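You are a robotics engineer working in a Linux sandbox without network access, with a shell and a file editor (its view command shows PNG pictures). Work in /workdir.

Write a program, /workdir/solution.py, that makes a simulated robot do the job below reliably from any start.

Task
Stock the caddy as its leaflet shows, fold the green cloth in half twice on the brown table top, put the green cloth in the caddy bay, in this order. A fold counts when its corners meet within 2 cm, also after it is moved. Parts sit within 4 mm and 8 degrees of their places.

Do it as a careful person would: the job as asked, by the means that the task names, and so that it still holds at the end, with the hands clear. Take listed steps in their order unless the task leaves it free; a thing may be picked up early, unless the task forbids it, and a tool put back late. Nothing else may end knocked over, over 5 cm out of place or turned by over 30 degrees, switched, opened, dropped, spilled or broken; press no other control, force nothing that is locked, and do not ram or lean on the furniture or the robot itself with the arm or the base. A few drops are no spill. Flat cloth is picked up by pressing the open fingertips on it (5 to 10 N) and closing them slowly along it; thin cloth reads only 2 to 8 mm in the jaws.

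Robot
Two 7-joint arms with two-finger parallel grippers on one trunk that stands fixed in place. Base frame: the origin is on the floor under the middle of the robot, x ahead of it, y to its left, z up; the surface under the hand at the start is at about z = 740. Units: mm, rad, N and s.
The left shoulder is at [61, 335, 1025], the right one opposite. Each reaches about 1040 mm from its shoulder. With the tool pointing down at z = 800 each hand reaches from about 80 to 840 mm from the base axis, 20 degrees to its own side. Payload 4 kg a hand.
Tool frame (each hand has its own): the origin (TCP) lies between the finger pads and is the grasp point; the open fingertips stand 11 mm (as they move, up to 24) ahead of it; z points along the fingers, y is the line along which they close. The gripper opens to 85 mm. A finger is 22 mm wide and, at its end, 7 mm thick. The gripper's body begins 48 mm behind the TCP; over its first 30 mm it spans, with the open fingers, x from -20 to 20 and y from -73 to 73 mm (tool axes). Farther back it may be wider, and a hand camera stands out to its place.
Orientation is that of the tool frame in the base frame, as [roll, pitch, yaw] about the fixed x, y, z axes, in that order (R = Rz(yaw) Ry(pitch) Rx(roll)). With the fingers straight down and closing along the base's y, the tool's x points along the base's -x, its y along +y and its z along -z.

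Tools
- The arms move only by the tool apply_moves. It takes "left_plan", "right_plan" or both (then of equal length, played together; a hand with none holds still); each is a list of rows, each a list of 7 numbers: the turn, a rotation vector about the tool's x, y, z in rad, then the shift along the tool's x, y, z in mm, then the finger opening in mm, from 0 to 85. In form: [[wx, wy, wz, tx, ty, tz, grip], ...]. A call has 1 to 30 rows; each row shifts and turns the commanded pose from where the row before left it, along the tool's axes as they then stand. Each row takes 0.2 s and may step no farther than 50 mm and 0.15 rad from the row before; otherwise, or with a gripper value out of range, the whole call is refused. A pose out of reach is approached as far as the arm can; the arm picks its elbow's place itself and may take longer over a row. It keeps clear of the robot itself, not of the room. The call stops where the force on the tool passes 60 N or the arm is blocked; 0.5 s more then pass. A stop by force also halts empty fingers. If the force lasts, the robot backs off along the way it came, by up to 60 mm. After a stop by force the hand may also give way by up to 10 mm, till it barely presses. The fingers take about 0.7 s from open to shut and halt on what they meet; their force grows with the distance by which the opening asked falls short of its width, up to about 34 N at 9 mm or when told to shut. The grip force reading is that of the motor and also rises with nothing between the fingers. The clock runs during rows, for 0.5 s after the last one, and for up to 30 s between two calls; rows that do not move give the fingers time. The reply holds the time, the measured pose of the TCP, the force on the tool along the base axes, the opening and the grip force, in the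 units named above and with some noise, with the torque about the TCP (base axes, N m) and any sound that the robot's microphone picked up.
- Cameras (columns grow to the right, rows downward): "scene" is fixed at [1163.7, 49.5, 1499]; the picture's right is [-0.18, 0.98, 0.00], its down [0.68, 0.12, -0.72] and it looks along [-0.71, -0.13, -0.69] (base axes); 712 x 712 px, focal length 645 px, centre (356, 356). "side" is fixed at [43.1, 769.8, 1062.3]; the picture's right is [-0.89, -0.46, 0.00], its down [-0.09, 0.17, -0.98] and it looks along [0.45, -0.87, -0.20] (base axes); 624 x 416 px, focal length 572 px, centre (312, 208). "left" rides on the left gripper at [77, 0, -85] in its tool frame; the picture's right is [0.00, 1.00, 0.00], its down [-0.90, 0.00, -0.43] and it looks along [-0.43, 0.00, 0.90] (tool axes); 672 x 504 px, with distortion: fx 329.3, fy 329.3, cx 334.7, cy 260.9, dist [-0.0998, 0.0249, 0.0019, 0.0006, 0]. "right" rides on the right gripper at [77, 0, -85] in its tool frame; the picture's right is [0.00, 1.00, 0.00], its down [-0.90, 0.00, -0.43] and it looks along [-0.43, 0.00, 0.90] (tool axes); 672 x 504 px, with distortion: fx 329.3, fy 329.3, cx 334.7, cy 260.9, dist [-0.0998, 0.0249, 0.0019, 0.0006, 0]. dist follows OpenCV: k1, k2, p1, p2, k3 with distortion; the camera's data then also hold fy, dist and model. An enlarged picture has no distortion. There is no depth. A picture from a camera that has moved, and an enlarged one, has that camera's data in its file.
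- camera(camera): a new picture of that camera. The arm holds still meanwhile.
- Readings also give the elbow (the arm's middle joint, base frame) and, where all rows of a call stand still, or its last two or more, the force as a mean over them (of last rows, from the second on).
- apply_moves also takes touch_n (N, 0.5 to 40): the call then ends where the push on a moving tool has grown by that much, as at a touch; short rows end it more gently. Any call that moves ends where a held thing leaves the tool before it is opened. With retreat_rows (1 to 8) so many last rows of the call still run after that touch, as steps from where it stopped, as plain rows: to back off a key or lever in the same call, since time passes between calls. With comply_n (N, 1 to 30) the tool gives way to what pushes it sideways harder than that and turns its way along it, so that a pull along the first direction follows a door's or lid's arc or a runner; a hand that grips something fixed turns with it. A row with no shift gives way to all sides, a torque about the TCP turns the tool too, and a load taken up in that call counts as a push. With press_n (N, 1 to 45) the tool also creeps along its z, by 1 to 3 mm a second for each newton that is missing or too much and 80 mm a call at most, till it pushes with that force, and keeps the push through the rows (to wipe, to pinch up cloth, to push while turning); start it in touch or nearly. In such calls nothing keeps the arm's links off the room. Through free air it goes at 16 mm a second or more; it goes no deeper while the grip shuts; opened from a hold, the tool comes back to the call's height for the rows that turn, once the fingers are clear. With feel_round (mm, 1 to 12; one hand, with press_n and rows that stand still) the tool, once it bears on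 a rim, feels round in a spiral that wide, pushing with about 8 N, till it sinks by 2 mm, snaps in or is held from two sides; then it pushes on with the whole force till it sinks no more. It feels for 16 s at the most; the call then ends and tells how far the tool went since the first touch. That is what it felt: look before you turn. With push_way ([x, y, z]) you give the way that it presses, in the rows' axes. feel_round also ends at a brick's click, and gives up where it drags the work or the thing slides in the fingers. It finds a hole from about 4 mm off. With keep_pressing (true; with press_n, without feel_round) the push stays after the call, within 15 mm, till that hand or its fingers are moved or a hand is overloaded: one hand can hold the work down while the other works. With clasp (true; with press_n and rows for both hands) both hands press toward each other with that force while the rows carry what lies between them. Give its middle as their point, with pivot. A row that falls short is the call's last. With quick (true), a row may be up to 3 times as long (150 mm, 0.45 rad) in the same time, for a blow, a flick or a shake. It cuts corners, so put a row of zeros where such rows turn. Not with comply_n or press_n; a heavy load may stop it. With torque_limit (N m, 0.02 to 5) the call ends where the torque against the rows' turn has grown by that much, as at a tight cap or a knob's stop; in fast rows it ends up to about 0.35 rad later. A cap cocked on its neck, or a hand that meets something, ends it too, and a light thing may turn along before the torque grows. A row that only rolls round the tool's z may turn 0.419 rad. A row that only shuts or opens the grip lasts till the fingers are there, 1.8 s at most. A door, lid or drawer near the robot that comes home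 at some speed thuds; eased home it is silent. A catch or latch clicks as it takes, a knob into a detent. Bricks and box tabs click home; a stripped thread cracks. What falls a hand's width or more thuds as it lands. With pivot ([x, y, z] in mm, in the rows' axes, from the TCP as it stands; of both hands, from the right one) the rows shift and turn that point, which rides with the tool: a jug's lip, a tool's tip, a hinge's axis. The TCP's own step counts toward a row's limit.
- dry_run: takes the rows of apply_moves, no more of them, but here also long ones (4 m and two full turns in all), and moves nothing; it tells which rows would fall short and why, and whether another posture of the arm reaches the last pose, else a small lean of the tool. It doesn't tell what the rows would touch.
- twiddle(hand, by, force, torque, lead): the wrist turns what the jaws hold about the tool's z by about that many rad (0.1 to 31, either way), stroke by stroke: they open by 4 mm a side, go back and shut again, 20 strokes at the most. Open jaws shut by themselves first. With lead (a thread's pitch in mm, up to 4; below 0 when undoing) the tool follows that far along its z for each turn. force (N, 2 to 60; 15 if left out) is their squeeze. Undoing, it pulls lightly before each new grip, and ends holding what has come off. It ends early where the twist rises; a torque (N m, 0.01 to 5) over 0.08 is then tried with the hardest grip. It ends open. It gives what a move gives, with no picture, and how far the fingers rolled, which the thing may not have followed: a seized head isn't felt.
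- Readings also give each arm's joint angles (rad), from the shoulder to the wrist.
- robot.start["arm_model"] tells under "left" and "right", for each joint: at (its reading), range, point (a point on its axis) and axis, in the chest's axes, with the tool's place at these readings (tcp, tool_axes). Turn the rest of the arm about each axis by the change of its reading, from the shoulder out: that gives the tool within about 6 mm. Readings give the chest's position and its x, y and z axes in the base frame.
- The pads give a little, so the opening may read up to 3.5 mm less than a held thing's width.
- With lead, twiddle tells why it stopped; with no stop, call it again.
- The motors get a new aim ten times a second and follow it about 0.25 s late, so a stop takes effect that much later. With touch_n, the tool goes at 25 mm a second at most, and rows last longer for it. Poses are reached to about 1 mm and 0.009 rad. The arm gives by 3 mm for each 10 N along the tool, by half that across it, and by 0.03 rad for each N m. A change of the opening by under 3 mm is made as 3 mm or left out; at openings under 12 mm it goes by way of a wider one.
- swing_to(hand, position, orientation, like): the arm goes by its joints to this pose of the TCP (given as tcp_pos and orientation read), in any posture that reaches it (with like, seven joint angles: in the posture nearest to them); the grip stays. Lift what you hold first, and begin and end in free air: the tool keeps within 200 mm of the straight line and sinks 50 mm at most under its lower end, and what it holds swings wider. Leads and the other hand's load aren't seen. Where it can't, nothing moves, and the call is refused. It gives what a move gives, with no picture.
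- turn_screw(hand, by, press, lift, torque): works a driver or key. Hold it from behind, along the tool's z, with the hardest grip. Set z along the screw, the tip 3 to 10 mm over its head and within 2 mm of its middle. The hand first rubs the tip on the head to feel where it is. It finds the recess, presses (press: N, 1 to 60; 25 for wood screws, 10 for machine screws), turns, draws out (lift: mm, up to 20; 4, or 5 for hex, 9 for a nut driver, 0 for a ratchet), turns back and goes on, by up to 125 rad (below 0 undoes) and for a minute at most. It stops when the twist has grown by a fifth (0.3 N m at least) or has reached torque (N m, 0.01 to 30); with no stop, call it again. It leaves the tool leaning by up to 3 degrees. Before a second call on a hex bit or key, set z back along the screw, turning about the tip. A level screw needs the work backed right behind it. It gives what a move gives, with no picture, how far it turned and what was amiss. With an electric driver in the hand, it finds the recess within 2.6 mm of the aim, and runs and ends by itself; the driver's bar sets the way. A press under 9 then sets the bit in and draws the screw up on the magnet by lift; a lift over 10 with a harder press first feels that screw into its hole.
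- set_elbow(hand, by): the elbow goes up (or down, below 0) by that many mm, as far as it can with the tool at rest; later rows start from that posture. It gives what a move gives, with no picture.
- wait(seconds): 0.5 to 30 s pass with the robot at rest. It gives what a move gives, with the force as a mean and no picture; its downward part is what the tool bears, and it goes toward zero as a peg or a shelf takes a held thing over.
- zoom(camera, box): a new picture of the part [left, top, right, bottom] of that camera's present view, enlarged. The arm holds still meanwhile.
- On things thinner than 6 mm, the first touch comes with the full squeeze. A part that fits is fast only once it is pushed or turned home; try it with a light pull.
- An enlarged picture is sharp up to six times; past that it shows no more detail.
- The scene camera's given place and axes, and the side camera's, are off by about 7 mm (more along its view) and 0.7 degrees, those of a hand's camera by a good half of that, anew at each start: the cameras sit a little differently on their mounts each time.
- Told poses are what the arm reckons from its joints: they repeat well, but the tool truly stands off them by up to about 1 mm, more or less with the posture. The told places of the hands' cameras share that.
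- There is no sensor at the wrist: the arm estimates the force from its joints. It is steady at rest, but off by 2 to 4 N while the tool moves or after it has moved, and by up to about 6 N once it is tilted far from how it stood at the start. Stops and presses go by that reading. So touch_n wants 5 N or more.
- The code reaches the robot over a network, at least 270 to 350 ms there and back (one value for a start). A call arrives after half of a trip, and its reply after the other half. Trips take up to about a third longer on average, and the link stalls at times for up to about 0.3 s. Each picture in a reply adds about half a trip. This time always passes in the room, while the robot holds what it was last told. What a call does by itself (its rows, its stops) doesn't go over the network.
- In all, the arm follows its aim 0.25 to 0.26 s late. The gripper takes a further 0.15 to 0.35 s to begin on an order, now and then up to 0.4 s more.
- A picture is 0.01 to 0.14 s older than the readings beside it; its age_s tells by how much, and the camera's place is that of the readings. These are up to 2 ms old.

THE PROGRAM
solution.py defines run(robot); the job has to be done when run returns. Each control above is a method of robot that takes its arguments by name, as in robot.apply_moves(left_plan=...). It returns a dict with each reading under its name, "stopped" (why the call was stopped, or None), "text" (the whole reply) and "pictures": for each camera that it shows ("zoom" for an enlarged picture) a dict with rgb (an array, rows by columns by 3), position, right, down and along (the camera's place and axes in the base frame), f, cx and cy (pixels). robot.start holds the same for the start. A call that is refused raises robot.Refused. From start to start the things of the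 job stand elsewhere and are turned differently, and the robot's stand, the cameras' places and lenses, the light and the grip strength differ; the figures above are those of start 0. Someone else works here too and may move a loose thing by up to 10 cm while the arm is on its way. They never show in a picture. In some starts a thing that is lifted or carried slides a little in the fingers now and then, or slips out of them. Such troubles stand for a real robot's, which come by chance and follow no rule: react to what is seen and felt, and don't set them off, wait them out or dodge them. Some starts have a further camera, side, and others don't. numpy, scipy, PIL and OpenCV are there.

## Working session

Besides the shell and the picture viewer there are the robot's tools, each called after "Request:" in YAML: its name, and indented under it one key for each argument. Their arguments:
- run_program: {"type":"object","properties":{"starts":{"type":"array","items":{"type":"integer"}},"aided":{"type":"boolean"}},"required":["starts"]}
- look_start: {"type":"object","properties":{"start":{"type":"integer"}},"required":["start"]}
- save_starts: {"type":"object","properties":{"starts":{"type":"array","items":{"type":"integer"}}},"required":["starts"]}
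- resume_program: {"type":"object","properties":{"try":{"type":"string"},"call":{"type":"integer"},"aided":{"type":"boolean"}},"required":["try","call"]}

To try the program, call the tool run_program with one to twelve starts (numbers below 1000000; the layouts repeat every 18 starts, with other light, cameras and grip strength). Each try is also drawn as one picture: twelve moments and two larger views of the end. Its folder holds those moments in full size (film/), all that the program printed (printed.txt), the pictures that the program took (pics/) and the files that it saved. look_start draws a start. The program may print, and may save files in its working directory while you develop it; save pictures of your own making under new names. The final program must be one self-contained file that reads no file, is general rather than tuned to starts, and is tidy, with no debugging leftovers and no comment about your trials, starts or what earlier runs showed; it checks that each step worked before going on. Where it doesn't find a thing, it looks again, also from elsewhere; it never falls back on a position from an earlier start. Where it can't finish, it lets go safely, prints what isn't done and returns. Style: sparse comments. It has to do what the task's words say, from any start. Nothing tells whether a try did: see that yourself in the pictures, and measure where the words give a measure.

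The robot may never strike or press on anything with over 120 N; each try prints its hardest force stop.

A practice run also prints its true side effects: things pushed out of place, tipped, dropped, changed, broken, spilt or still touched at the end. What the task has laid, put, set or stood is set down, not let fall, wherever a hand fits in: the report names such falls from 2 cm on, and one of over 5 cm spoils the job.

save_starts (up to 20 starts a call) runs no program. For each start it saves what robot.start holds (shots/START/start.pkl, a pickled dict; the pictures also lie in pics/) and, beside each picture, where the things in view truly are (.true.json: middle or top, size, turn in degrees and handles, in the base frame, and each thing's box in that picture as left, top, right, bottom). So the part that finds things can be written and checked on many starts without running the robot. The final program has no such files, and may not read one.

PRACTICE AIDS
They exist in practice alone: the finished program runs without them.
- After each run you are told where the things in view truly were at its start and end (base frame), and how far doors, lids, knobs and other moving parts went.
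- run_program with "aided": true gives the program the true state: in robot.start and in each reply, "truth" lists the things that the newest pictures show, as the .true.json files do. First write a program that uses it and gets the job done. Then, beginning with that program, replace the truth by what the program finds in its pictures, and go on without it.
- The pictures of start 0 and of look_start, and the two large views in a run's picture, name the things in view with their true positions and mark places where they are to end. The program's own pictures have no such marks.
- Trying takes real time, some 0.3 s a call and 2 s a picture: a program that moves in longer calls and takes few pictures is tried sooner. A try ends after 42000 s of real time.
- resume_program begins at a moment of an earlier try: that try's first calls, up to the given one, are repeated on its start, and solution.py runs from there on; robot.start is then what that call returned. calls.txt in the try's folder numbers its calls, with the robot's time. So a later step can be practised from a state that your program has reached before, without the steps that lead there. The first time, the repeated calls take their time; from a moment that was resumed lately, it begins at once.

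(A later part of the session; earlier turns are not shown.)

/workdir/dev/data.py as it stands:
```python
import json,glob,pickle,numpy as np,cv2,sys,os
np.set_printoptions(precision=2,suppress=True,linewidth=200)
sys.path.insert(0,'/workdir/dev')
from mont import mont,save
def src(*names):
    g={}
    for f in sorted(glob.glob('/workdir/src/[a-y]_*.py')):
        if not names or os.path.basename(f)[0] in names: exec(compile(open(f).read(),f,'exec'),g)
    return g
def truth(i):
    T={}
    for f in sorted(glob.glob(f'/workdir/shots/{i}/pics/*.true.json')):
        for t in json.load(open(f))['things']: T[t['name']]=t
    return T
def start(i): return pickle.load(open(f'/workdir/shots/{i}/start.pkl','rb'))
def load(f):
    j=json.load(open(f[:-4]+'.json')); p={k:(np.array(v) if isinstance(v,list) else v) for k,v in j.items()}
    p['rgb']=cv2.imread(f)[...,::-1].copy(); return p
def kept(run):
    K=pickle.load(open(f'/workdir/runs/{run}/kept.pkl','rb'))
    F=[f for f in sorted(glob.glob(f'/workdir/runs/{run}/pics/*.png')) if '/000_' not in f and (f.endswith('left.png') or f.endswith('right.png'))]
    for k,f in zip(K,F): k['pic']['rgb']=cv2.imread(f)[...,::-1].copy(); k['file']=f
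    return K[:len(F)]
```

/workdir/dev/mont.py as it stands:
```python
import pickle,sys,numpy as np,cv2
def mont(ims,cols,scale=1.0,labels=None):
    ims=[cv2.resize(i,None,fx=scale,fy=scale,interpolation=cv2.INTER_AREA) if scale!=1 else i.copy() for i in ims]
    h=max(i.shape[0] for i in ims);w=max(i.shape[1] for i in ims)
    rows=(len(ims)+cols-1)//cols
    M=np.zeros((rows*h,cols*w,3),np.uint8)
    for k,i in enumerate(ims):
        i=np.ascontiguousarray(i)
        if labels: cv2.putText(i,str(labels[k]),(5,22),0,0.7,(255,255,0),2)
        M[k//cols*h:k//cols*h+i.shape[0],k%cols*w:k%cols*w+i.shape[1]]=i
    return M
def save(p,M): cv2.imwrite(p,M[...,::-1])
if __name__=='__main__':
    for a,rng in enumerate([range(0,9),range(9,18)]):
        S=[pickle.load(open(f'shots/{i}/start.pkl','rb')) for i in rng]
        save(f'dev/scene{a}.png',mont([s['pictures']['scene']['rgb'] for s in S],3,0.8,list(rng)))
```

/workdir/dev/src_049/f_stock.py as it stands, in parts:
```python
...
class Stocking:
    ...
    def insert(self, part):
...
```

View /workdir/runs/049_start440/film.png

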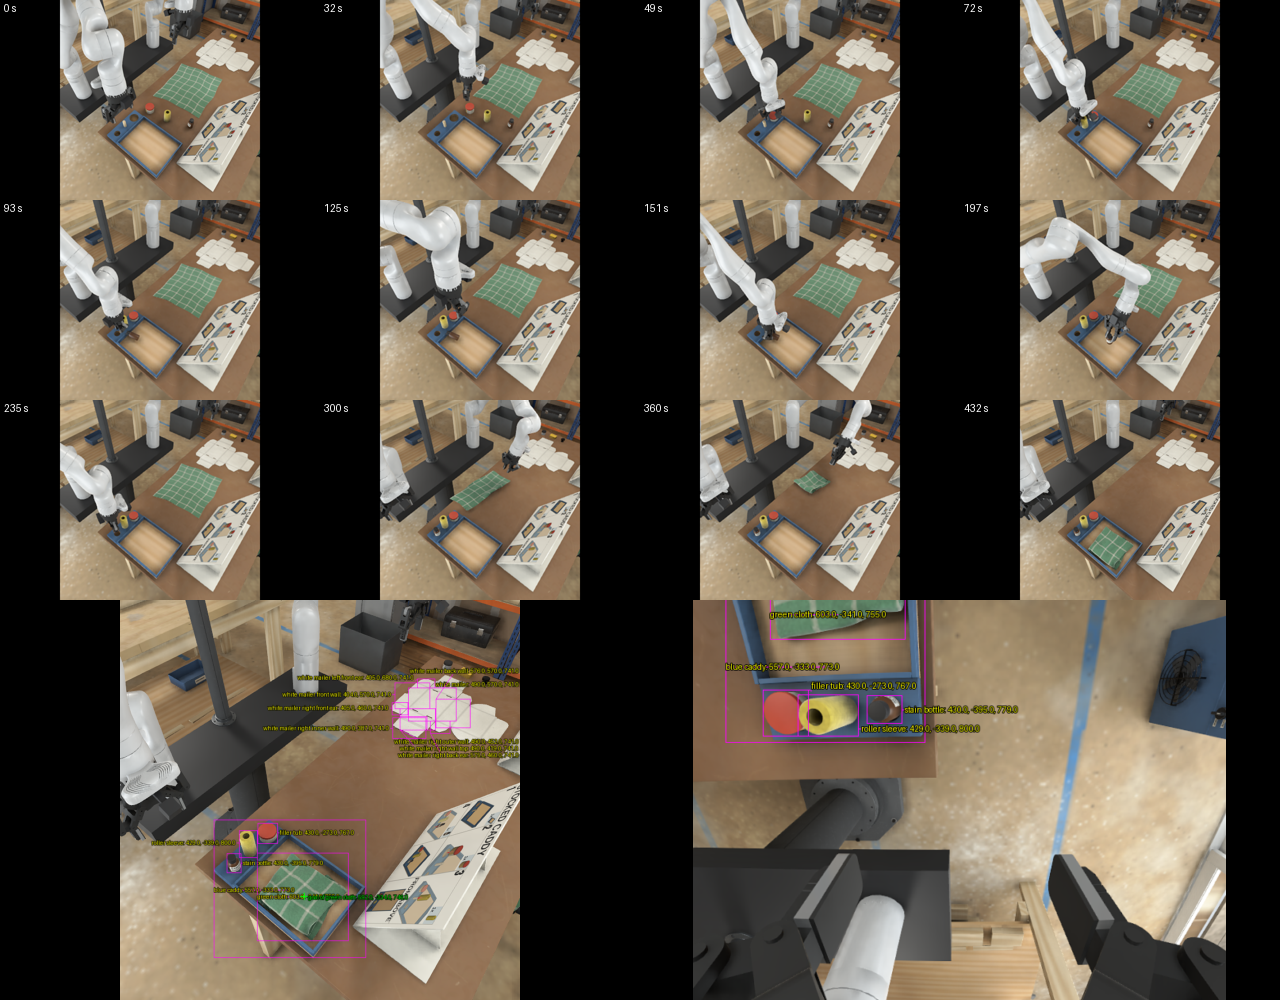

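```bash
cd /workdir; cat src/f_stock.py src/h_main.py
```

```text
# ---------------------------------------------------------------- stocking

def hand_points(grip):
    """Points on the outside of the fingers, the gripper and its camera, in the tool frame."""
    tip, half = tip_reach(grip), grip / 2
    points = [(x * wide, y * side, z) for x in (-1, 0, 1) for y in (-1, 1) for wide, side, z in (
        (11, half, tip), (11, half + 8, tip), (11, half + 11, tip - 18), (12, half + 16, tip - 35),
        (16, half + 27, tip - 48), (20, 63 + grip / 8, -52), (20, 63 + grip / 8, -80), (20, 30, -48))]
    points += [(*p[:2], z) for p in 45 * ring(12) for z in (-80, -120)]
    points += [(x, y, -72) for x in (45, 65, 95) for y in (-46, -23, 0, 23, 46)]
    return np.array(points, float)


def clearance(points, posts):
    """Least distance of the points from upright cylinders (place, radius, top)."""
    return min([np.maximum(np.hypot(*(points[:, :2] - place[:2]).T) - radius, points[:, 2] - top).min()
                for place, radius, top in posts] + [99.0])


def upright_tilt(axis):
    """How far the hand leans, away from its camera, when a part with this axis in the tool frame is upright."""
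    return np.arctan2(axis[0], -axis[2])


def resting_tilt(axis):
    """The tilt at which the hand sets such a part down: upright if it can lean that far, else lying."""
    if abs(axis[1]) > 0.7:
        return 0.0
    tilt = upright_tilt(axis)
    return tilt if abs(tilt) < 0.7 else wrap(tilt + np.pi / 2, np.pi)


class Stocking:
    """Finds the caddy and the parts and seats them, with the right hand. `held` is (foot, axis) in the tool frame."""
    LEEWAY = 18  # Room under a carried part: enough if it slides in the fingers, little to fall if it slips out.

    def __init__(self, rig):
        self.rig, self.arm, self.parts = rig, rig.right, leaflet_parts()
        self.caddy, self.held, self.span, self.misses = None, None, 0, 0

    def views_round(self, place):
        turns = (-1, 0, 1) if self.arm.pose()[3] < np.pi else (1, 0, -1)
        return [self.arm.look_at(place - 35 * k * Y, np.pi + k * np.pi / 2, 400) for k in turns]

    def survey(self):
        """Finds the caddy and the parts beside it, and sets the hand camera's mount by the caddy."""
        arm, views = self.arm, self.rig.start_views()
        self.rig.left.swing(self.rig.left.home)
        older = [view for view in views if view.mount is arm.mount]
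        guess = spot_caddy(older) or spot_caddy(views)
        arm.swing(arm.vantage(guess.centre if guess else arm.position, np.pi, 400))
        for attempt in range(4):
            views = self.views_round((guess.centre if guess else at((560, -300 + 150 * attempt), 0)) + 95 * Y)
            guess = spot_caddy(views)
            self.caddy = guess and fit_caddy(guess, views + older, (14, 8, 4, 3), arm.mount)
            if self.caddy:
                self.spot_parts(views)
                for part in self.parts:
                    if part.foot is None:
                        self.find(part)
                return
            arm.mount[:], older = 0, []
            guess = guess or spot_caddy(self.rig.fixed_views())
        raise Failed('the caddy was not found')

    def refit(self, views, guess=None):
        """Sharpens the caddy's place; tells whether the pictures show it where it was, or where guessed."""
        covers = [part.body(part.foot, part.axis, 3) for part in self.parts if part.foot is not None]
        caddy = fit_caddy(guess or self.caddy, views, (14, 8, 4, 3) if guess else (5, 3, 2), covers=covers)
        note('  caddy', caddy and caddy.point(-127, 0, 0) - self.caddy.point(-127, 0, 0))  #dev
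        if caddy:
            self.caddy = caddy
            for part in self.parts:
                part.foot = caddy.point(*part.seat) if part.seated else part.foot
        return caddy is not None

    def follow(self, views):
        """As refit, but also takes up a caddy that was moved."""
        return self.refit(views) or self.refit(views, spot_caddy(views))

    def find_caddy(self):
        for offset in (0, 150 * Y, -150 * Y):
            views = self.views_round(self.caddy.centre + offset)
            if self.refit(views, spot_caddy(views)):
                return
        raise Failed('the caddy was not found again')

    def spot_parts(self, views):
        """Notes where the pictures show the parts that are still loose; gives those."""
        poses = {part: spot_part(views, part, self.caddy) for part in self.parts if not part.seated}
        for part, pose in poses.items():
            part.foot, part.axis = pose or (part.foot, part.axis)
            told(self.rig, part, pose and pose[0], f'spot {pose and pose[1]}')  #dev
        return [part for part, pose in poses.items() if pose]

    def find(self, part):
        """Looks for the part where it was last seen, and then over the rest of the table."""
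        places = [self.caddy.centre + offset for offset in (150 * Y, 0, 330 * Y, -200 * Y)]
        for place in places if part.foot is None else [part.foot, *places]:
            views = self.views_round(place)
            if not self.follow(views):
                self.find_caddy()
            if part in self.spot_parts(views):
                return
        raise Failed(f'the {part.name} was not found')

    def posts(self, but):
        """What stands on the table and on the caddy."""
        posts = [(self.caddy.point(*Caddy.PEG, 0), 8, Caddy.PEG_TOP)]
        for part in self.parts:
            if part is not but and part.foot is not None:
                top = part.body(part.foot, part.axis)[:, 2].max()
                posts += [(part.foot + k * part.height * part.axis, part.radius, top) for k in (0, 0.5, 1)]
        return posts

    def room(self, part, position, yaw, lean, grip):
        """How much room the hand has in this pose."""
        points = position + hand_points(grip) @ attitude(yaw, lean).T
        own, outside = self.caddy.own(points), self.caddy.outside(points)
        inside = np.min([own[:, 0] - Caddy.BAY[0], Caddy.BAY[1] - own[:, 0], Caddy.BAY[2] - abs(own[:, 1])], 0)
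        above = 2 * (own[:, 2] - np.where(own[:, 0] < Caddy.BAY[0] - 8, Caddy.BLOCK, Caddy.RIM))
        # The leaflet may stand right behind a far part, leaning back.
        behind = max(part.body(part.foot, part.axis, 8)[:, 0].max(), self.caddy.centre[0] + Caddy.HALF[0] + 20)
        return min(clearance(points, self.posts(part)), np.max([outside, inside, above], 0).min(),
                   (behind + 0.4 * (points[:, 2] - TABLE) - points[:, 0]).min())

    def grasps(self, part):
        """Ways to take the part: the TCP's place, the yaw, the tilt and the span between the jaws."""
        across = 2 * part.radius
        if part.standing:
            tip = part.foot + part.hold * part.axis
            for yaw, tilt in product(np.arange(24) * np.pi / 12, np.arange(-4, 5) * 0.15):
                yield tip + Z * (tip_reach(across) * np.cos(tilt) + 11 * abs(tilt)), yaw, tilt, across
            return
        quarters, shifts = (range(4), (0, -1, 1)) if part.axis[2] < 0.25 else ((0, 2), (0, 1, 1.6))
        ways = list(product(quarters, np.arange(-2, 3) * 0.25, shifts))
        # To stand a lying part up the hand leans far over its top, and there is room for that only toward the right.
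        for quarter, tilt, shift in ways + [(0, 0.95, 0)] * bool(part.axis[1] < -0.8):
            yaw, span = angle_of(part.axis) + quarter * np.pi / 2, part.height if quarter % 2 else across
            along = attitude(yaw, tilt * heading(yaw))[:, 2]
            aside = 4 * heading(yaw) if quarter % 2 else 9 * part.axis
            tip = part.foot + part.axis * part.height / 2 + 8 * along + shift * aside
            tip[2] = max(tip[2], part.body(part.foot, part.axis)[:, 2].min() + 5 + 11 * np.sin(abs(tilt)))
            yield tip - tip_reach(span) * along, yaw, tilt, span

    def best_grasp(self, part):
        """The one with most room, or None. The hand leans only as far as the reach asks, or to stand the part up."""
        options = []
        for position, yaw, tilt, span in self.grasps(part):
            lean = tilt * heading(yaw)
            axis = part.axis @ attitude(yaw, lean)
            if self.arm.reaches(position + 60 * Z, yaw, lean) and -0.65 < resting_tilt(axis) < 0.9:
                room = self.room(part, position, yaw, lean, min(span + 18, 85))
                stands = -axis[2] > 0.78 and room > 4
                turn = abs(self.arm.roll(position, yaw, lean) - np.pi)
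                merit = min(room, 20) + 40 * stands - 25 * abs(tilt) - 12 * (span == part.height) - turn
                options += [(merit, position, yaw, tilt, span)] * bool(room > 3)
        note('  grasp merit', options and round(max(o[0] for o in options)))  #dev
        return max(options, key=lambda o: o[0])[1:] if options else None

    def nudge(self, part):
        """Draws the part away from the caddy's walls with the shut fingertips on top of it."""
        arm, caddy, middle = self.arm, self.caddy, part.foot + 0.45 * part.height * part.axis
        own, top = caddy.own(middle)[:2], middle[2] + (0.55 * part.height if part.standing else part.radius)
        high = part.body(part.foot, part.axis)[:, 2].max() + 25 - top
        out = own - np.clip(own, np.negative(Caddy.HALF), Caddy.HALF)
        way = unit(caddy.axes[:, :2] @ out if out.any() else at(caddy.bay - middle, 0))
        goal = at(middle, top + tip_reach(0))
        yaws = [yaw for yaw in angle_of(way) + np.arange(4) * np.pi / 2 if arm.reaches(goal + 65 * Z, yaw)]
        if not yaws:
            raise Failed(f'the {part.name} is out of reach')
        yaw = max(yaws, key=lambda a: min(self.room(part, goal, a, LEVEL, 0), 6) + 9 * abs(heading(a) @ way))
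        arm.fly(goal + high * Z, yaw, grip=0)
        arm.go(dict(to=goal - 8 * Z), touch_n=6, step=3)
        note('nudge', arm.position - goal, arm.read('contact_force'), way)  #dev
        arm.go(dict(by=22 * way), dict(by=40 * Z), step=5)

    def seat_yaw(self, part):
        """The yaw with most room at the part's seat."""
        options = []
        for yaw in self.caddy.pose[2] + np.arange(0, 2 * np.pi, np.pi / 8):
            lean = upright_tilt(self.held[1]) * heading(yaw)
            position = self.caddy.point(*part.seat) - attitude(yaw, lean) @ self.held[0]
            if self.arm.reaches(position + 80 * Z, yaw, lean):
                room = self.room(part, position, yaw, lean, 2 * part.radius + 14)
                inward = -heading(yaw) @ unit(self.caddy.centre - at(position, 0))
                options.append((min(room, 18) + 3 * inward - abs(self.arm.roll(position, yaw, lean) - np.pi), yaw))
        if not options:
            raise Mishap(f'the seat of the {part.name} is out of reach')
        return max(options)[1]

    def measure(self, view, part, reaches):
        """Sharpens the part's place; tells whether the picture shows it there."""
        mark = part.foot + part.mark_middle * part.axis

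        def placing(x):
            axis = rotation(x[2] * Z) @ part.axis
            return mark + at(x, 0) - part.mark_middle * axis, axis

        swing = 0.01 if part.shows_axis else 1e-4
        foot, axis, agree = fit_part([view], part, placing, np.array([2, 2, swing]) * reaches[0], reaches)
        told(self.rig, part, foot, f'measure {agree:.2f} {evidence(view, part, foot, axis):.2f}')  #dev
        if agree > 0.3:
            part.foot, part.axis = foot, axis
        # A lying part may hide most of its mark behind its body.
        return agree > 0.3 and evidence(view, part, foot, axis) > (0.3 if part.standing else 0.1)

    def pick(self, part, position, yaw, tilt, span):
        arm, self.span = self.arm, span
        lean, middle = tilt * heading(yaw), part.height / 2
        offset = position - part.foot - middle * part.axis
        above = Z * (part.body(part.foot, part.axis)[:, 2].max() + 18 + tip_reach(self.span) - position[2])
        arm.fly(arm.pulled_in(at(position, CRUISE), lean), yaw, lean, grip=min(self.span + 18, 85))
        for reaches in ((9, 5, 2.5), (4, 2.5, 1.5)):
            if not self.measure(arm.look(), part, reaches):
                raise Mishap(f'the {part.name} is not where it was')
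            position = part.foot + middle * part.axis + offset
            arm.go(dict(to=position + above))
        if arm.go(dict(to=position + above - 10 * Z), dict(to=position), touch_n=12):
            raise Mishap(f'the hand met something on its way to the {part.name}')
        arm.go(dict(grip=self.span - 7), rest=2)
        note('grip', part.name, arm.width, arm.read('finger_force'), 'tilt', round(tilt, 2), 'yaw', round(yaw, 2))  #dev
        self.check_held(part)
        view = arm.look()
        self.measure(view, part, (3, 2, 1.5))
        self.note_held(view, part)

    def holding(self):
        return -4.5 < self.arm.width - self.span < 4

    def check_held(self, part):
        if not self.holding():
            raise Mishap(f'the {part.name} is not in the jaws')

    def note_held(self, view, part):
        self.held = (part.foot - self.arm.position) @ self.arm.axes, part.axis @ self.arm.axes
        part.in_camera = view.local(part.foot), part.axis @ view.pose()[1]

    def in_hand(self, view, part):
        """Notes how the part now sits in the jaws: as before, unless the picture clearly shows that it slid."""
        self.check_held(part)
        (eye, axes), grasp, across = view.pose(), self.arm.position, self.arm.axes[:, 1]
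        foot, axis = eye + axes @ part.in_camera[0], axes @ part.in_camera[1]

        def fit(sunk, tipped):
            def placing(x):
                turn = rotation((tipped + x[2]) * part.shows_axis * across)
                return grasp + turn @ (foot - grasp) - (sunk + x[0]) * Z + x[1] * np.cross(across, Z), turn @ axis
            return fit_part([view], part, placing, np.array([4, 3, 0.05]), (3, 2, 1.5))

        now = fit(0, 0)
        for tips in ([0], np.arange(-3, 4) * 0.1)[:1 + part.shows_axis]:
            if now[2] < 0.7:
                best = max((fit(sunk, tipped) for sunk in range(0, 21, 3) for tipped in tips),
                           key=lambda f: f[2] - np.linalg.norm(f[0] - foot) / 200)
                now = best if best[2] > now[2] + 0.15 else now
        note('  in hand', (now[0] - foot) @ self.arm.axes, 57 * (now[1] - axis), round(now[2], 2), self.arm.width)  #dev
        part.foot, part.axis = now[:2] if now[2] > 0.7 and np.linalg.norm(now[0] - foot) > 2 else (foot, axis)
        told(self.rig, part, part.foot, 'held')  #dev
        self.note_held(view, part)

    def ground(self, part, points):
        """The least height at which to pass each of these places."""
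        heights = np.where(self.caddy.outside(points) < 12, Caddy.RIM + self.LEEWAY, TABLE + 9)
        for place, radius, top in self.posts(part):
            near = np.linalg.norm((points - place)[..., :2], axis=-1) < radius + 11
            heights = np.maximum(heights, (top + self.LEEWAY) * near)
        return heights

    def carry(self, part, foot, yaw, tilt):
        """Takes the held part's foot to that place by the lowest way: straight, or round by the bay."""
        arm, lean = self.arm, tilt * heading(yaw)
        start = arm.pose()
        end = arm.changed(start, dict(to=foot - attitude(yaw, lean) @ self.held[0], yaw=yaw, lean=lean))
        core = np.linspace(self.held[0], self.held[0] + part.height * self.held[1], 5)
        points, shares = np.r_[hand_points(self.span), part.body(*self.held), core], np.linspace(0, 1, 41)[:, None]

        def route(bow, turned):
            poses = start + (end - start) * np.where(np.arange(8) < 3, shares, np.minimum(shares / turned, 1))
            poses[:, :3] += bow * np.sin(np.pi * shares ** 1.5) * self.caddy.axes[:, 0]
            way = np.array([at(p, 0) + points @ attitude(p[3], p[4:7]).T for p in poses])
            poses[:, 2] = maximum_filter1d((self.ground(part, way) - way[..., 2]).max(1), 9)
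            return poses[::4]

        def cost(poses):
            legs = np.diff(poses, axis=0)
            rows = np.maximum(np.linalg.norm(legs[:, :3], axis=1) / 35, np.linalg.norm(legs[:, 3:7], axis=1) / 0.14)
            reached = all(arm.reaches(p[:3], p[3], p[4:7]) for p in poses[1:-1])
            return not reached, rows @ (poses[1:, 2] - TABLE - np.linalg.norm(self.held[0]) + 10) ** 2

        poses = min((route(*way) for way in product((0, 40, 80, 120, 160), (0.5, 1))), key=cost)
        note('  route', *(poses[:, 2] - TABLE - np.linalg.norm(self.held[0])).astype(int))  #dev
        arm.go(*[dict(to=p[:3], yaw=p[3], lean=p[4:7]) for p in (*poses, end)], step=35)

    def line_up(self, part):
        """Brings the part over its seat, until a picture shows both as they were thought to be."""
        confirmed = False
        for _ in range(5):
            held, above = self.held, self.caddy.point(*part.seat[:2], max(part.entry, Caddy.RIM) + self.LEEWAY)
            self.carry(part, above, self.seat_yaw(part), upright_tilt(held[1]))
            view = self.arm.look()
            self.in_hand(view, part)
            if not (self.follow([view]) or confirmed):
                self.find_caddy()
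                confirmed = dist(self.caddy.point(*part.seat), above) < 2
            elif (dist(self.caddy.point(*part.seat), above) < 6 and np.linalg.norm(self.held[0] - held[0]) < 4
                  and abs(upright_tilt(self.held[1]) - upright_tilt(held[1])) < 0.07):
                return
        raise Mishap(f'the {part.name} could not be lined up with its seat')

    def insert(self, part):
        arm, seat = self.arm, self.caddy.point(*part.seat)
        goal, depth = seat - arm.axes @ self.held[0], part.entry - seat[2]
        arm.go(dict(to=goal + Z * (depth + 5)))
        self.check_held(part)
        touched = arm.go(dict(to=goal + Z * (depth + 3)), dict(to=goal), touch_n=8, step=4)
        note('  down', touched, arm.position - goal, arm.read('contact_force'))  #dev
        self.check_held(part)
        if touched and arm.position[2] - goal[2] > 5:
            self.rig.play({arm: [[0] * 6 + [arm.grip]] * 3}, press_n=10, feel_round=3,
                          push_way=(-Z @ arm.axes).tolist())
            note('  felt', arm.position - goal)  #dev
        return arm.position[2] - goal[2] < min(depth - 4, 12)

    def release(self, part):
        part.foot, part.axis = self.arm.position + self.arm.axes @ self.held[0], self.arm.axes @ self.held[1]
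        self.held = None
        self.arm.go(dict(grip=min(self.span + 12, 85)))
        self.arm.go(dict(by=Z * (part.height - part.hold + 25)))

    def set_in_bay(self, part):
        """Sets the held part down in the bay: upright if it can be, else lying with its top toward the right."""
        middle, tilt = self.caddy.bay, resting_tilt(self.held[1])
        axes = {yaw: attitude(yaw, tilt * heading(yaw)) @ self.held[1] for yaw in np.pi * np.linspace(1.5, 0.5, 5)}
        yaw = min(axes, key=lambda a: (not self.arm.reaches(middle + 90 * Z, a, tilt * heading(a)),
                                       round(2 * axes[a][1])))
        foot = middle - at(part.height / 2 * axes[yaw], part.body(np.zeros(3), axes[yaw])[:, 2].min())
        self.carry(part, foot + 40 * Z, yaw, tilt)
        self.arm.go(dict(by=-20 * Z))
        self.arm.go(dict(by=-24 * Z), touch_n=7, step=4)
        self.release(part)

    def sits(self, view, part):
        self.refit([view])
        seat = self.caddy.point(*part.seat)
        foot, _, agree = fit_part([view], part, lambda x: (seat + x, Z), np.array([4, 4, 0.7]), (3, 2, 1.5))
        told(self.rig, part, foot, f'sits {agree:.2f} {foot - seat}')  #dev
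        return agree > 0.4 and dist(foot, seat) < 4 and -9 < foot[2] - seat[2] < 6

    def advance(self, part):
        """One round with the part: seats it, or first stands it in the bay if it fell. Tells whether it then sits."""
        if part.axis[2] > 0.9 and dist(part.foot + part.mark_middle * part.axis, self.caddy.point(*part.seat)) < 10:
            if self.sits(self.arm.look_at(part.foot, self.caddy.pose[2] + np.pi, 240), part):
                return True
        grasp = self.best_grasp(part)
        self.misses += 1
        if grasp is None or self.misses % 3 == 0:
            self.nudge(part)
            return False
        self.pick(part, *grasp)
        self.misses = 0
        if part.axis[2] < 0.999 or self.caddy.raised(part.foot):
            self.set_in_bay(part)
            return False
        for _ in range(3):
            self.line_up(part)
            if self.insert(part):
                self.release(part)
                return self.sits(self.arm.look(), part)
        raise Mishap(f'the {part.name} does not go into its seat')

    def let_go(self, part):
        """Frees the hand after a mishap; a part that it still holds is set down first."""
        if self.held is not None and self.holding():
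            self.set_in_bay(part)
        self.held = None
        self.arm.go(dict(grip=min(self.span + 18, 85)))

    def stock(self, part):
        for attempt in range(14):
            try:
                if attempt or part.foot is None:
                    self.let_go(part)
                    self.find(part)
                if self.advance(part):
                    part.seated, part.foot, part.axis = True, self.caddy.point(*part.seat), Z
                    return
            except Mishap as mishap:
                note('MISHAP', mishap)  #dev
                self.arm.look(); self.rig.fixed_views()  #dev
                continue
        self.let_go(part)
        raise Failed(f'the {part.name} could not be seated')



def run(robot):
    rig = Rig(robot)
    stocking = Stocking(rig)
    folding = Folding(rig, stocking)
    steps = {'find the caddy': stocking.survey,
             **{f'seat the {part.name}': partial(stocking.stock, part) for part in stocking.parts},
             'fold the cloth once': folding.first_fold, 'fold it again': folding.second_fold,
             'lay it in the bay': folding.stow}
    for number, step in enumerate(steps.values()):
        note('STEP', list(steps)[number], 't', rig.reading['time_s'], 'wall', round(time.time() - T0))  #dev
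        try:
            step()
        except Exception as failure:
            import traceback; note('ERR', repr(failure), traceback.format_exc()); rig.fixed_views()  #dev
            print(f'Stopped, because {failure}. Not done: {", ".join(list(steps)[number:])}.')
            break
    try:
        rig.withdraw()
    except Failed as failure:
        print(f'The hands could not be parked, because {failure}.')
```

```bash
cd /workdir; cat > dev/t82.py <<'E'
import sys; sys.path.insert(0,'dev')
from data import *
from PIL import Image
fs=[f for f in sorted(glob.glob(f'runs/{sys.argv[1]}/pics/*.png')) if int(sys.argv[2])<=int(os.path.basename(f)[:3])<=int(sys.argv[3])]
save(sys.argv[4],mont([cv2.resize(np.array(Image.open(f).convert('RGB')),(336,252)) for f in fs],5,1,[os.path.basename(f)[:5] for f in fs]))
E
ls runs/049_start440/pics/*.png | wc -l; ls runs/049_start440/pics/*.png | xargs -n1 basename | tr '\n' ' '; for s in 436 443 444 447 442 448; do echo; echo $s; ls runs/049_start$s/pics/*.png | xargs -n1 basename | cut -c5 | tr -d '\n'; echo; awk '{printf "%s", substr($4,1,1)}' runs/049_start$s/calls.txt; done; python3 dev/t82.py 049_start440 13 42 dev/b.png
```

```text
62
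000_left.png 000_right.png 000_scene.png 000_side.png 006_right.png 008_right.png 011_right.png 014_right.png 016_right.png 021_right.png 024_right.png 030_right.png 032_right.png 035_right.png 040_right.png 042_right.png 049_right.png 052_right.png 054_right.png 059_right.png 064_right.png 067_right.png 070_right.png 072_right.png 075_right.png 077_right.png 080_right.png 082_right.png 085_right.png 088_right.png 090_right.png 095_right.png 104_right.png 107_right.png 109_right.png 112_right.png 114_right.png 118_right.png 128_right.png 130_right.png 132_right.png 135_right.png 137_right.png 141_right.png 144_right.png 149_right.png 151_scene.png 152_side.png 154_left.png 156_left.png 159_left.png 162_left.png 163_right.png 178_left.png 180_left.png 183_right.png 205_left.png 207_left.png 216_left.png 219_right.png 228_right.png 235_right.png 
436
lrssrrrrrrrrrrrrrrrrrrssllllrllrlllrrr
ssacacacacacaaacacaaaacacacaaacacaaaacacacaaacacaaaacaccacacacaaccaaaaaaaaaaaacacaacaaaaaaaaaaaaaaaaaacacaaaaaaacaacaaaaaaacaaaaaca
443
lrssrrrrrrrrrrrrrrrrrrrssllllrllrllllrrr
ssacacacacacaaacacaaaacacacaaacacaaaacacacaaacacacaaaacaccacacacaaccaaaaaaaaaaaacacaacaaaaaaaaaaaaaaaaaacacaaaaaaacaaaaaaacaacaaaaaaacaaaaaca
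444
lrssrrrrrrrrrrrrrrrrrrrrrrrrssllllrllrlllrrr
ssacacacacacaaacaaacacacacacaaacacaaaacacacaaacacaaaacacacaaacacaaaacaccacacacaaccaaaaaaaaaaaacacaacaaaaaaaaaaaaaaaaaacacaaaaaaacaacaaaaaaacaaaaaca
447
lrssrrrrrrrrrrrrrrrrrrssllllrllrlllrrr
ssacacacacacaaacacaaaacacacaaacacaaaacacacaaacaacaaaaacaccacacacaaccaaaaaaaaaaaacacaacaaaaaaaaaaaaaaaaaacacaaaaaaacaacaaaaaaacaaaaaca
442
lrssrrrrrrrrrrrrrrrrrrssllllrllrlllrrr
ssacacacacacaaacacaaaaacacacaaacacaaaacacacaaacacaaaacaccacacacaaccaaaaaaaaaaaacacaacaaaaaaaaaaaaaaaaaacacaaaaaaacaacaaaaaaacaaaaaca
448
lrssrrrrrrrrrrrrrrrrrrssllllrllrlllrrr
ssacacacacacaaacacaaaacacacaaacaacaaaacacacaaacacaaaacaccacacacaaccaaaaaaaaaaaacacaacaaaaaaaaaaaaaaaaaacacaaaaaaacaacaaaaaaacaaaaaca
```

View /workdir/dev/b.png

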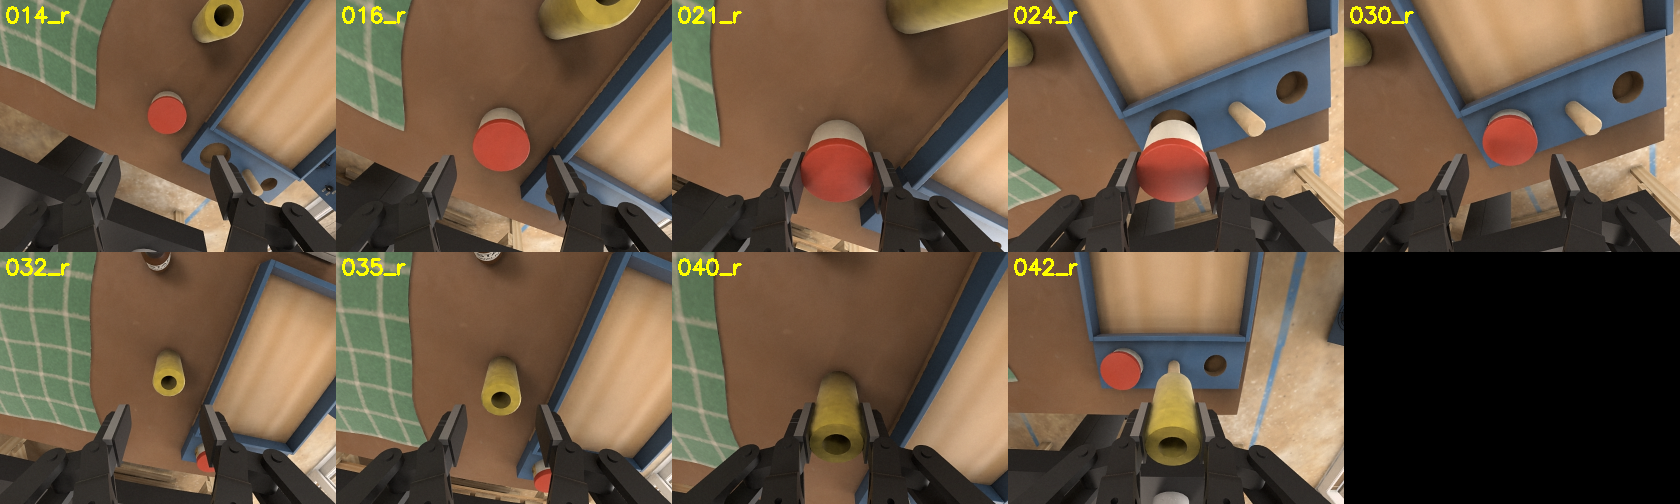

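```bash
cd /workdir; python3 dev/t82.py 049_start440 52 149 dev/b.png; python3 dev/t82.py 049_start444 10 42 dev/c.png; python3 dev/t82.py 049_start443 48 72 dev/d.png; python3 - <<'E'
from PIL import Image
a,b=Image.open('/workdir/dev/c.png'),Image.open('/workdir/dev/d.png'); m=Image.new('RGB',(max(a.width,b.width),a.height+b.height)); m.paste(a,(0,0)); m.paste(b,(0,a.height)); m.save('/workdir/dev/c.png')
E
```

```text
(no output)
```

View /workdir/dev/b.png

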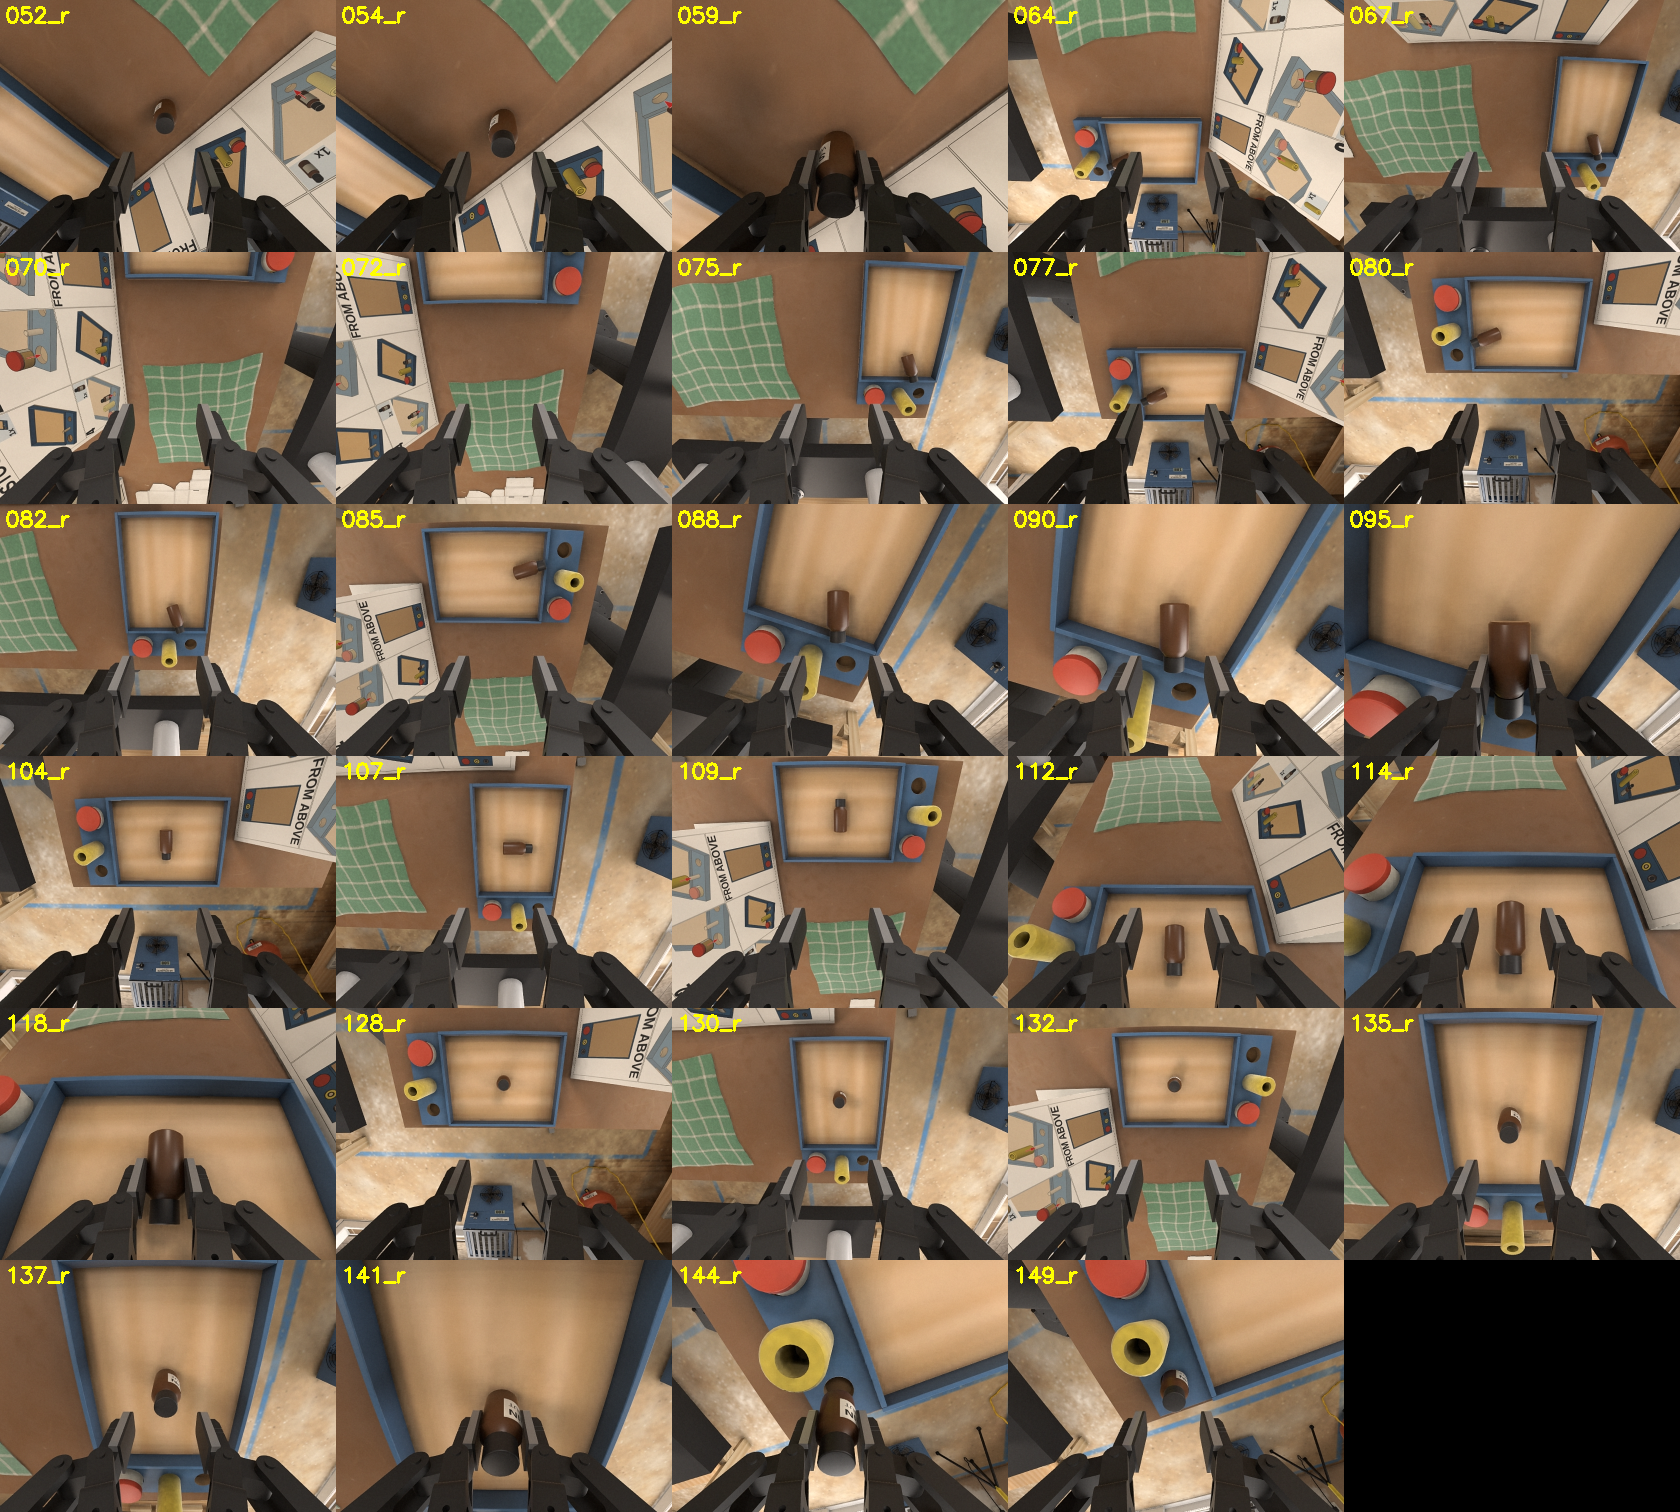

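View /workdir/dev/c.png

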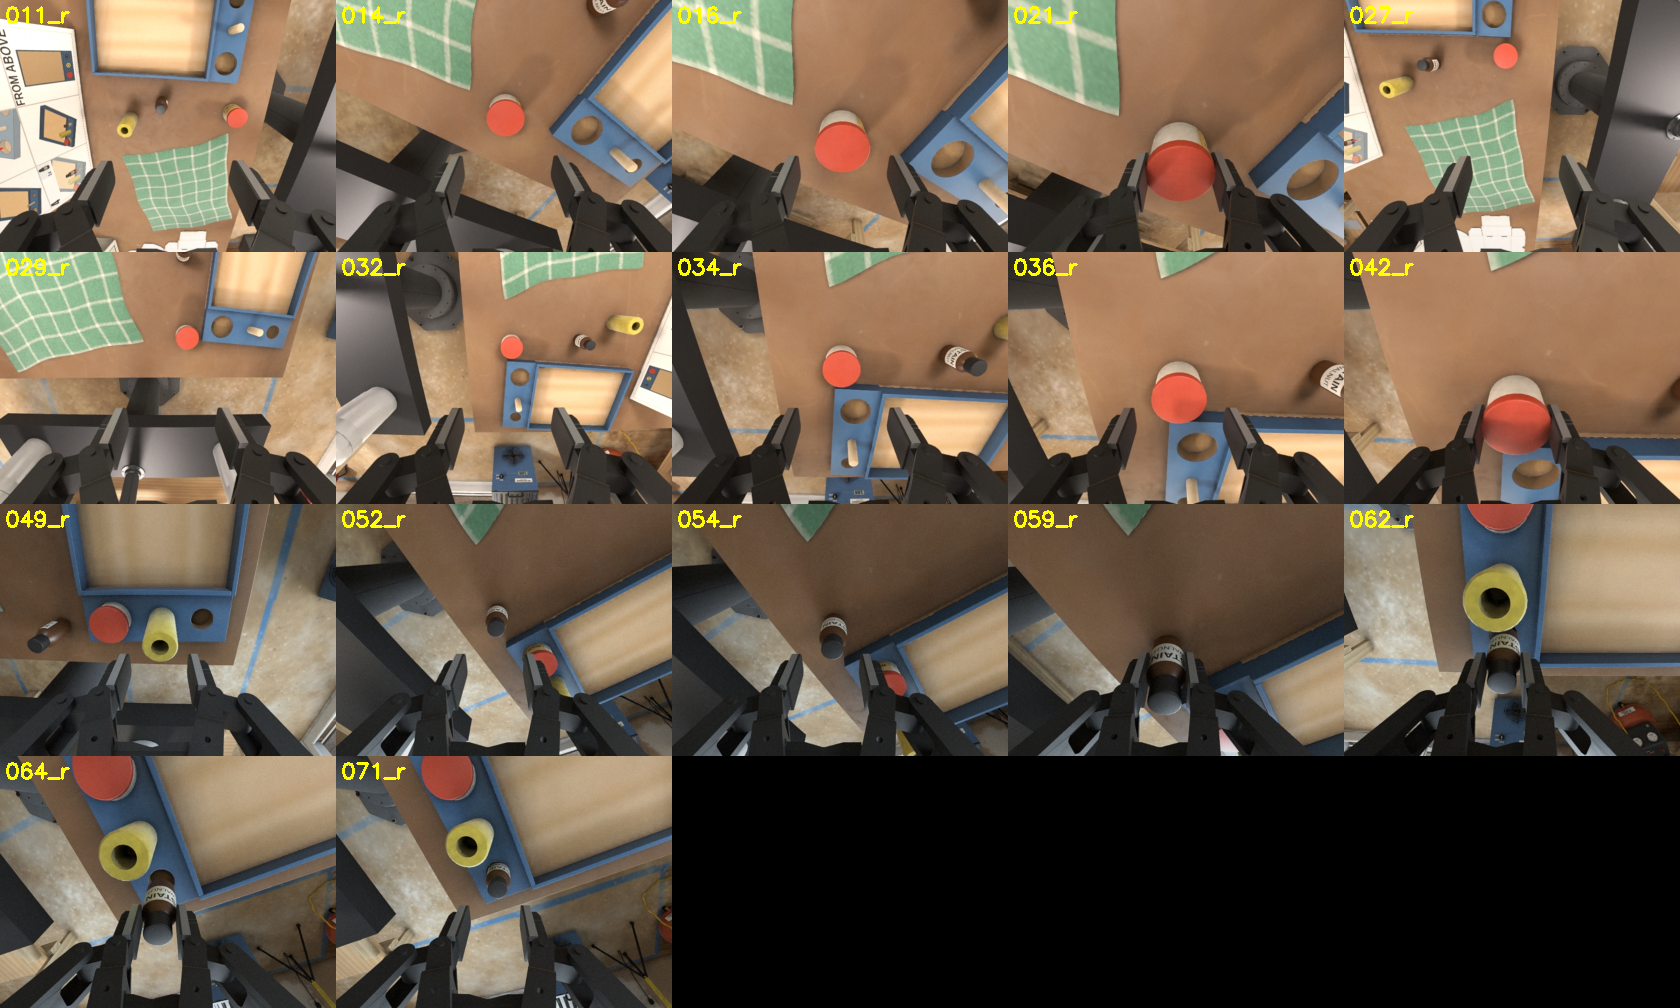

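```bash
cd /workdir; cmp solution.py dev/final_049.py && echo same; grep -nE '#|"""' solution.py | grep -iE 'trial|tried|earlier run|start [0-9]|debug|todo'; grep -nE 'open\(|truth|note\(|pickle|imwrite|\.save\(' solution.py; grep -n 'print(' solution.py; sed -n 1,30p solution.py
```

```text
same
22:    """A step went wrong, and may be tried again."""
346:    Gives how many places were tried, and a row for each hit: eye, tangent plane's normal, rim's radius and height."""
1528:            print(f'Stopped, because {failure}. Not done: {", ".join(list(steps)[number:])}.')
1533:        print(f'The hands could not be parked, because {failure}.')
"""Stocks the caddy, folds the green cloth twice and lays it in the caddy's bay."""
from contextlib import suppress
from functools import partial
from itertools import product

import cv2
import numpy as np
from scipy.ndimage import maximum_filter1d
from scipy.optimize import least_squares
from scipy.spatial.transform import Rotation

X, Y, Z = np.eye(3)
TABLE = 740.0
HANDS = ('left', 'right')


class Failed(Exception):
    """The job cannot go on."""


class Mishap(Failed):
    """A step went wrong, and may be tried again."""


def at(p, z):
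    return np.array([p[0], p[1], z], float)


def unit(v):
    return v / np.linalg.norm(v)
```

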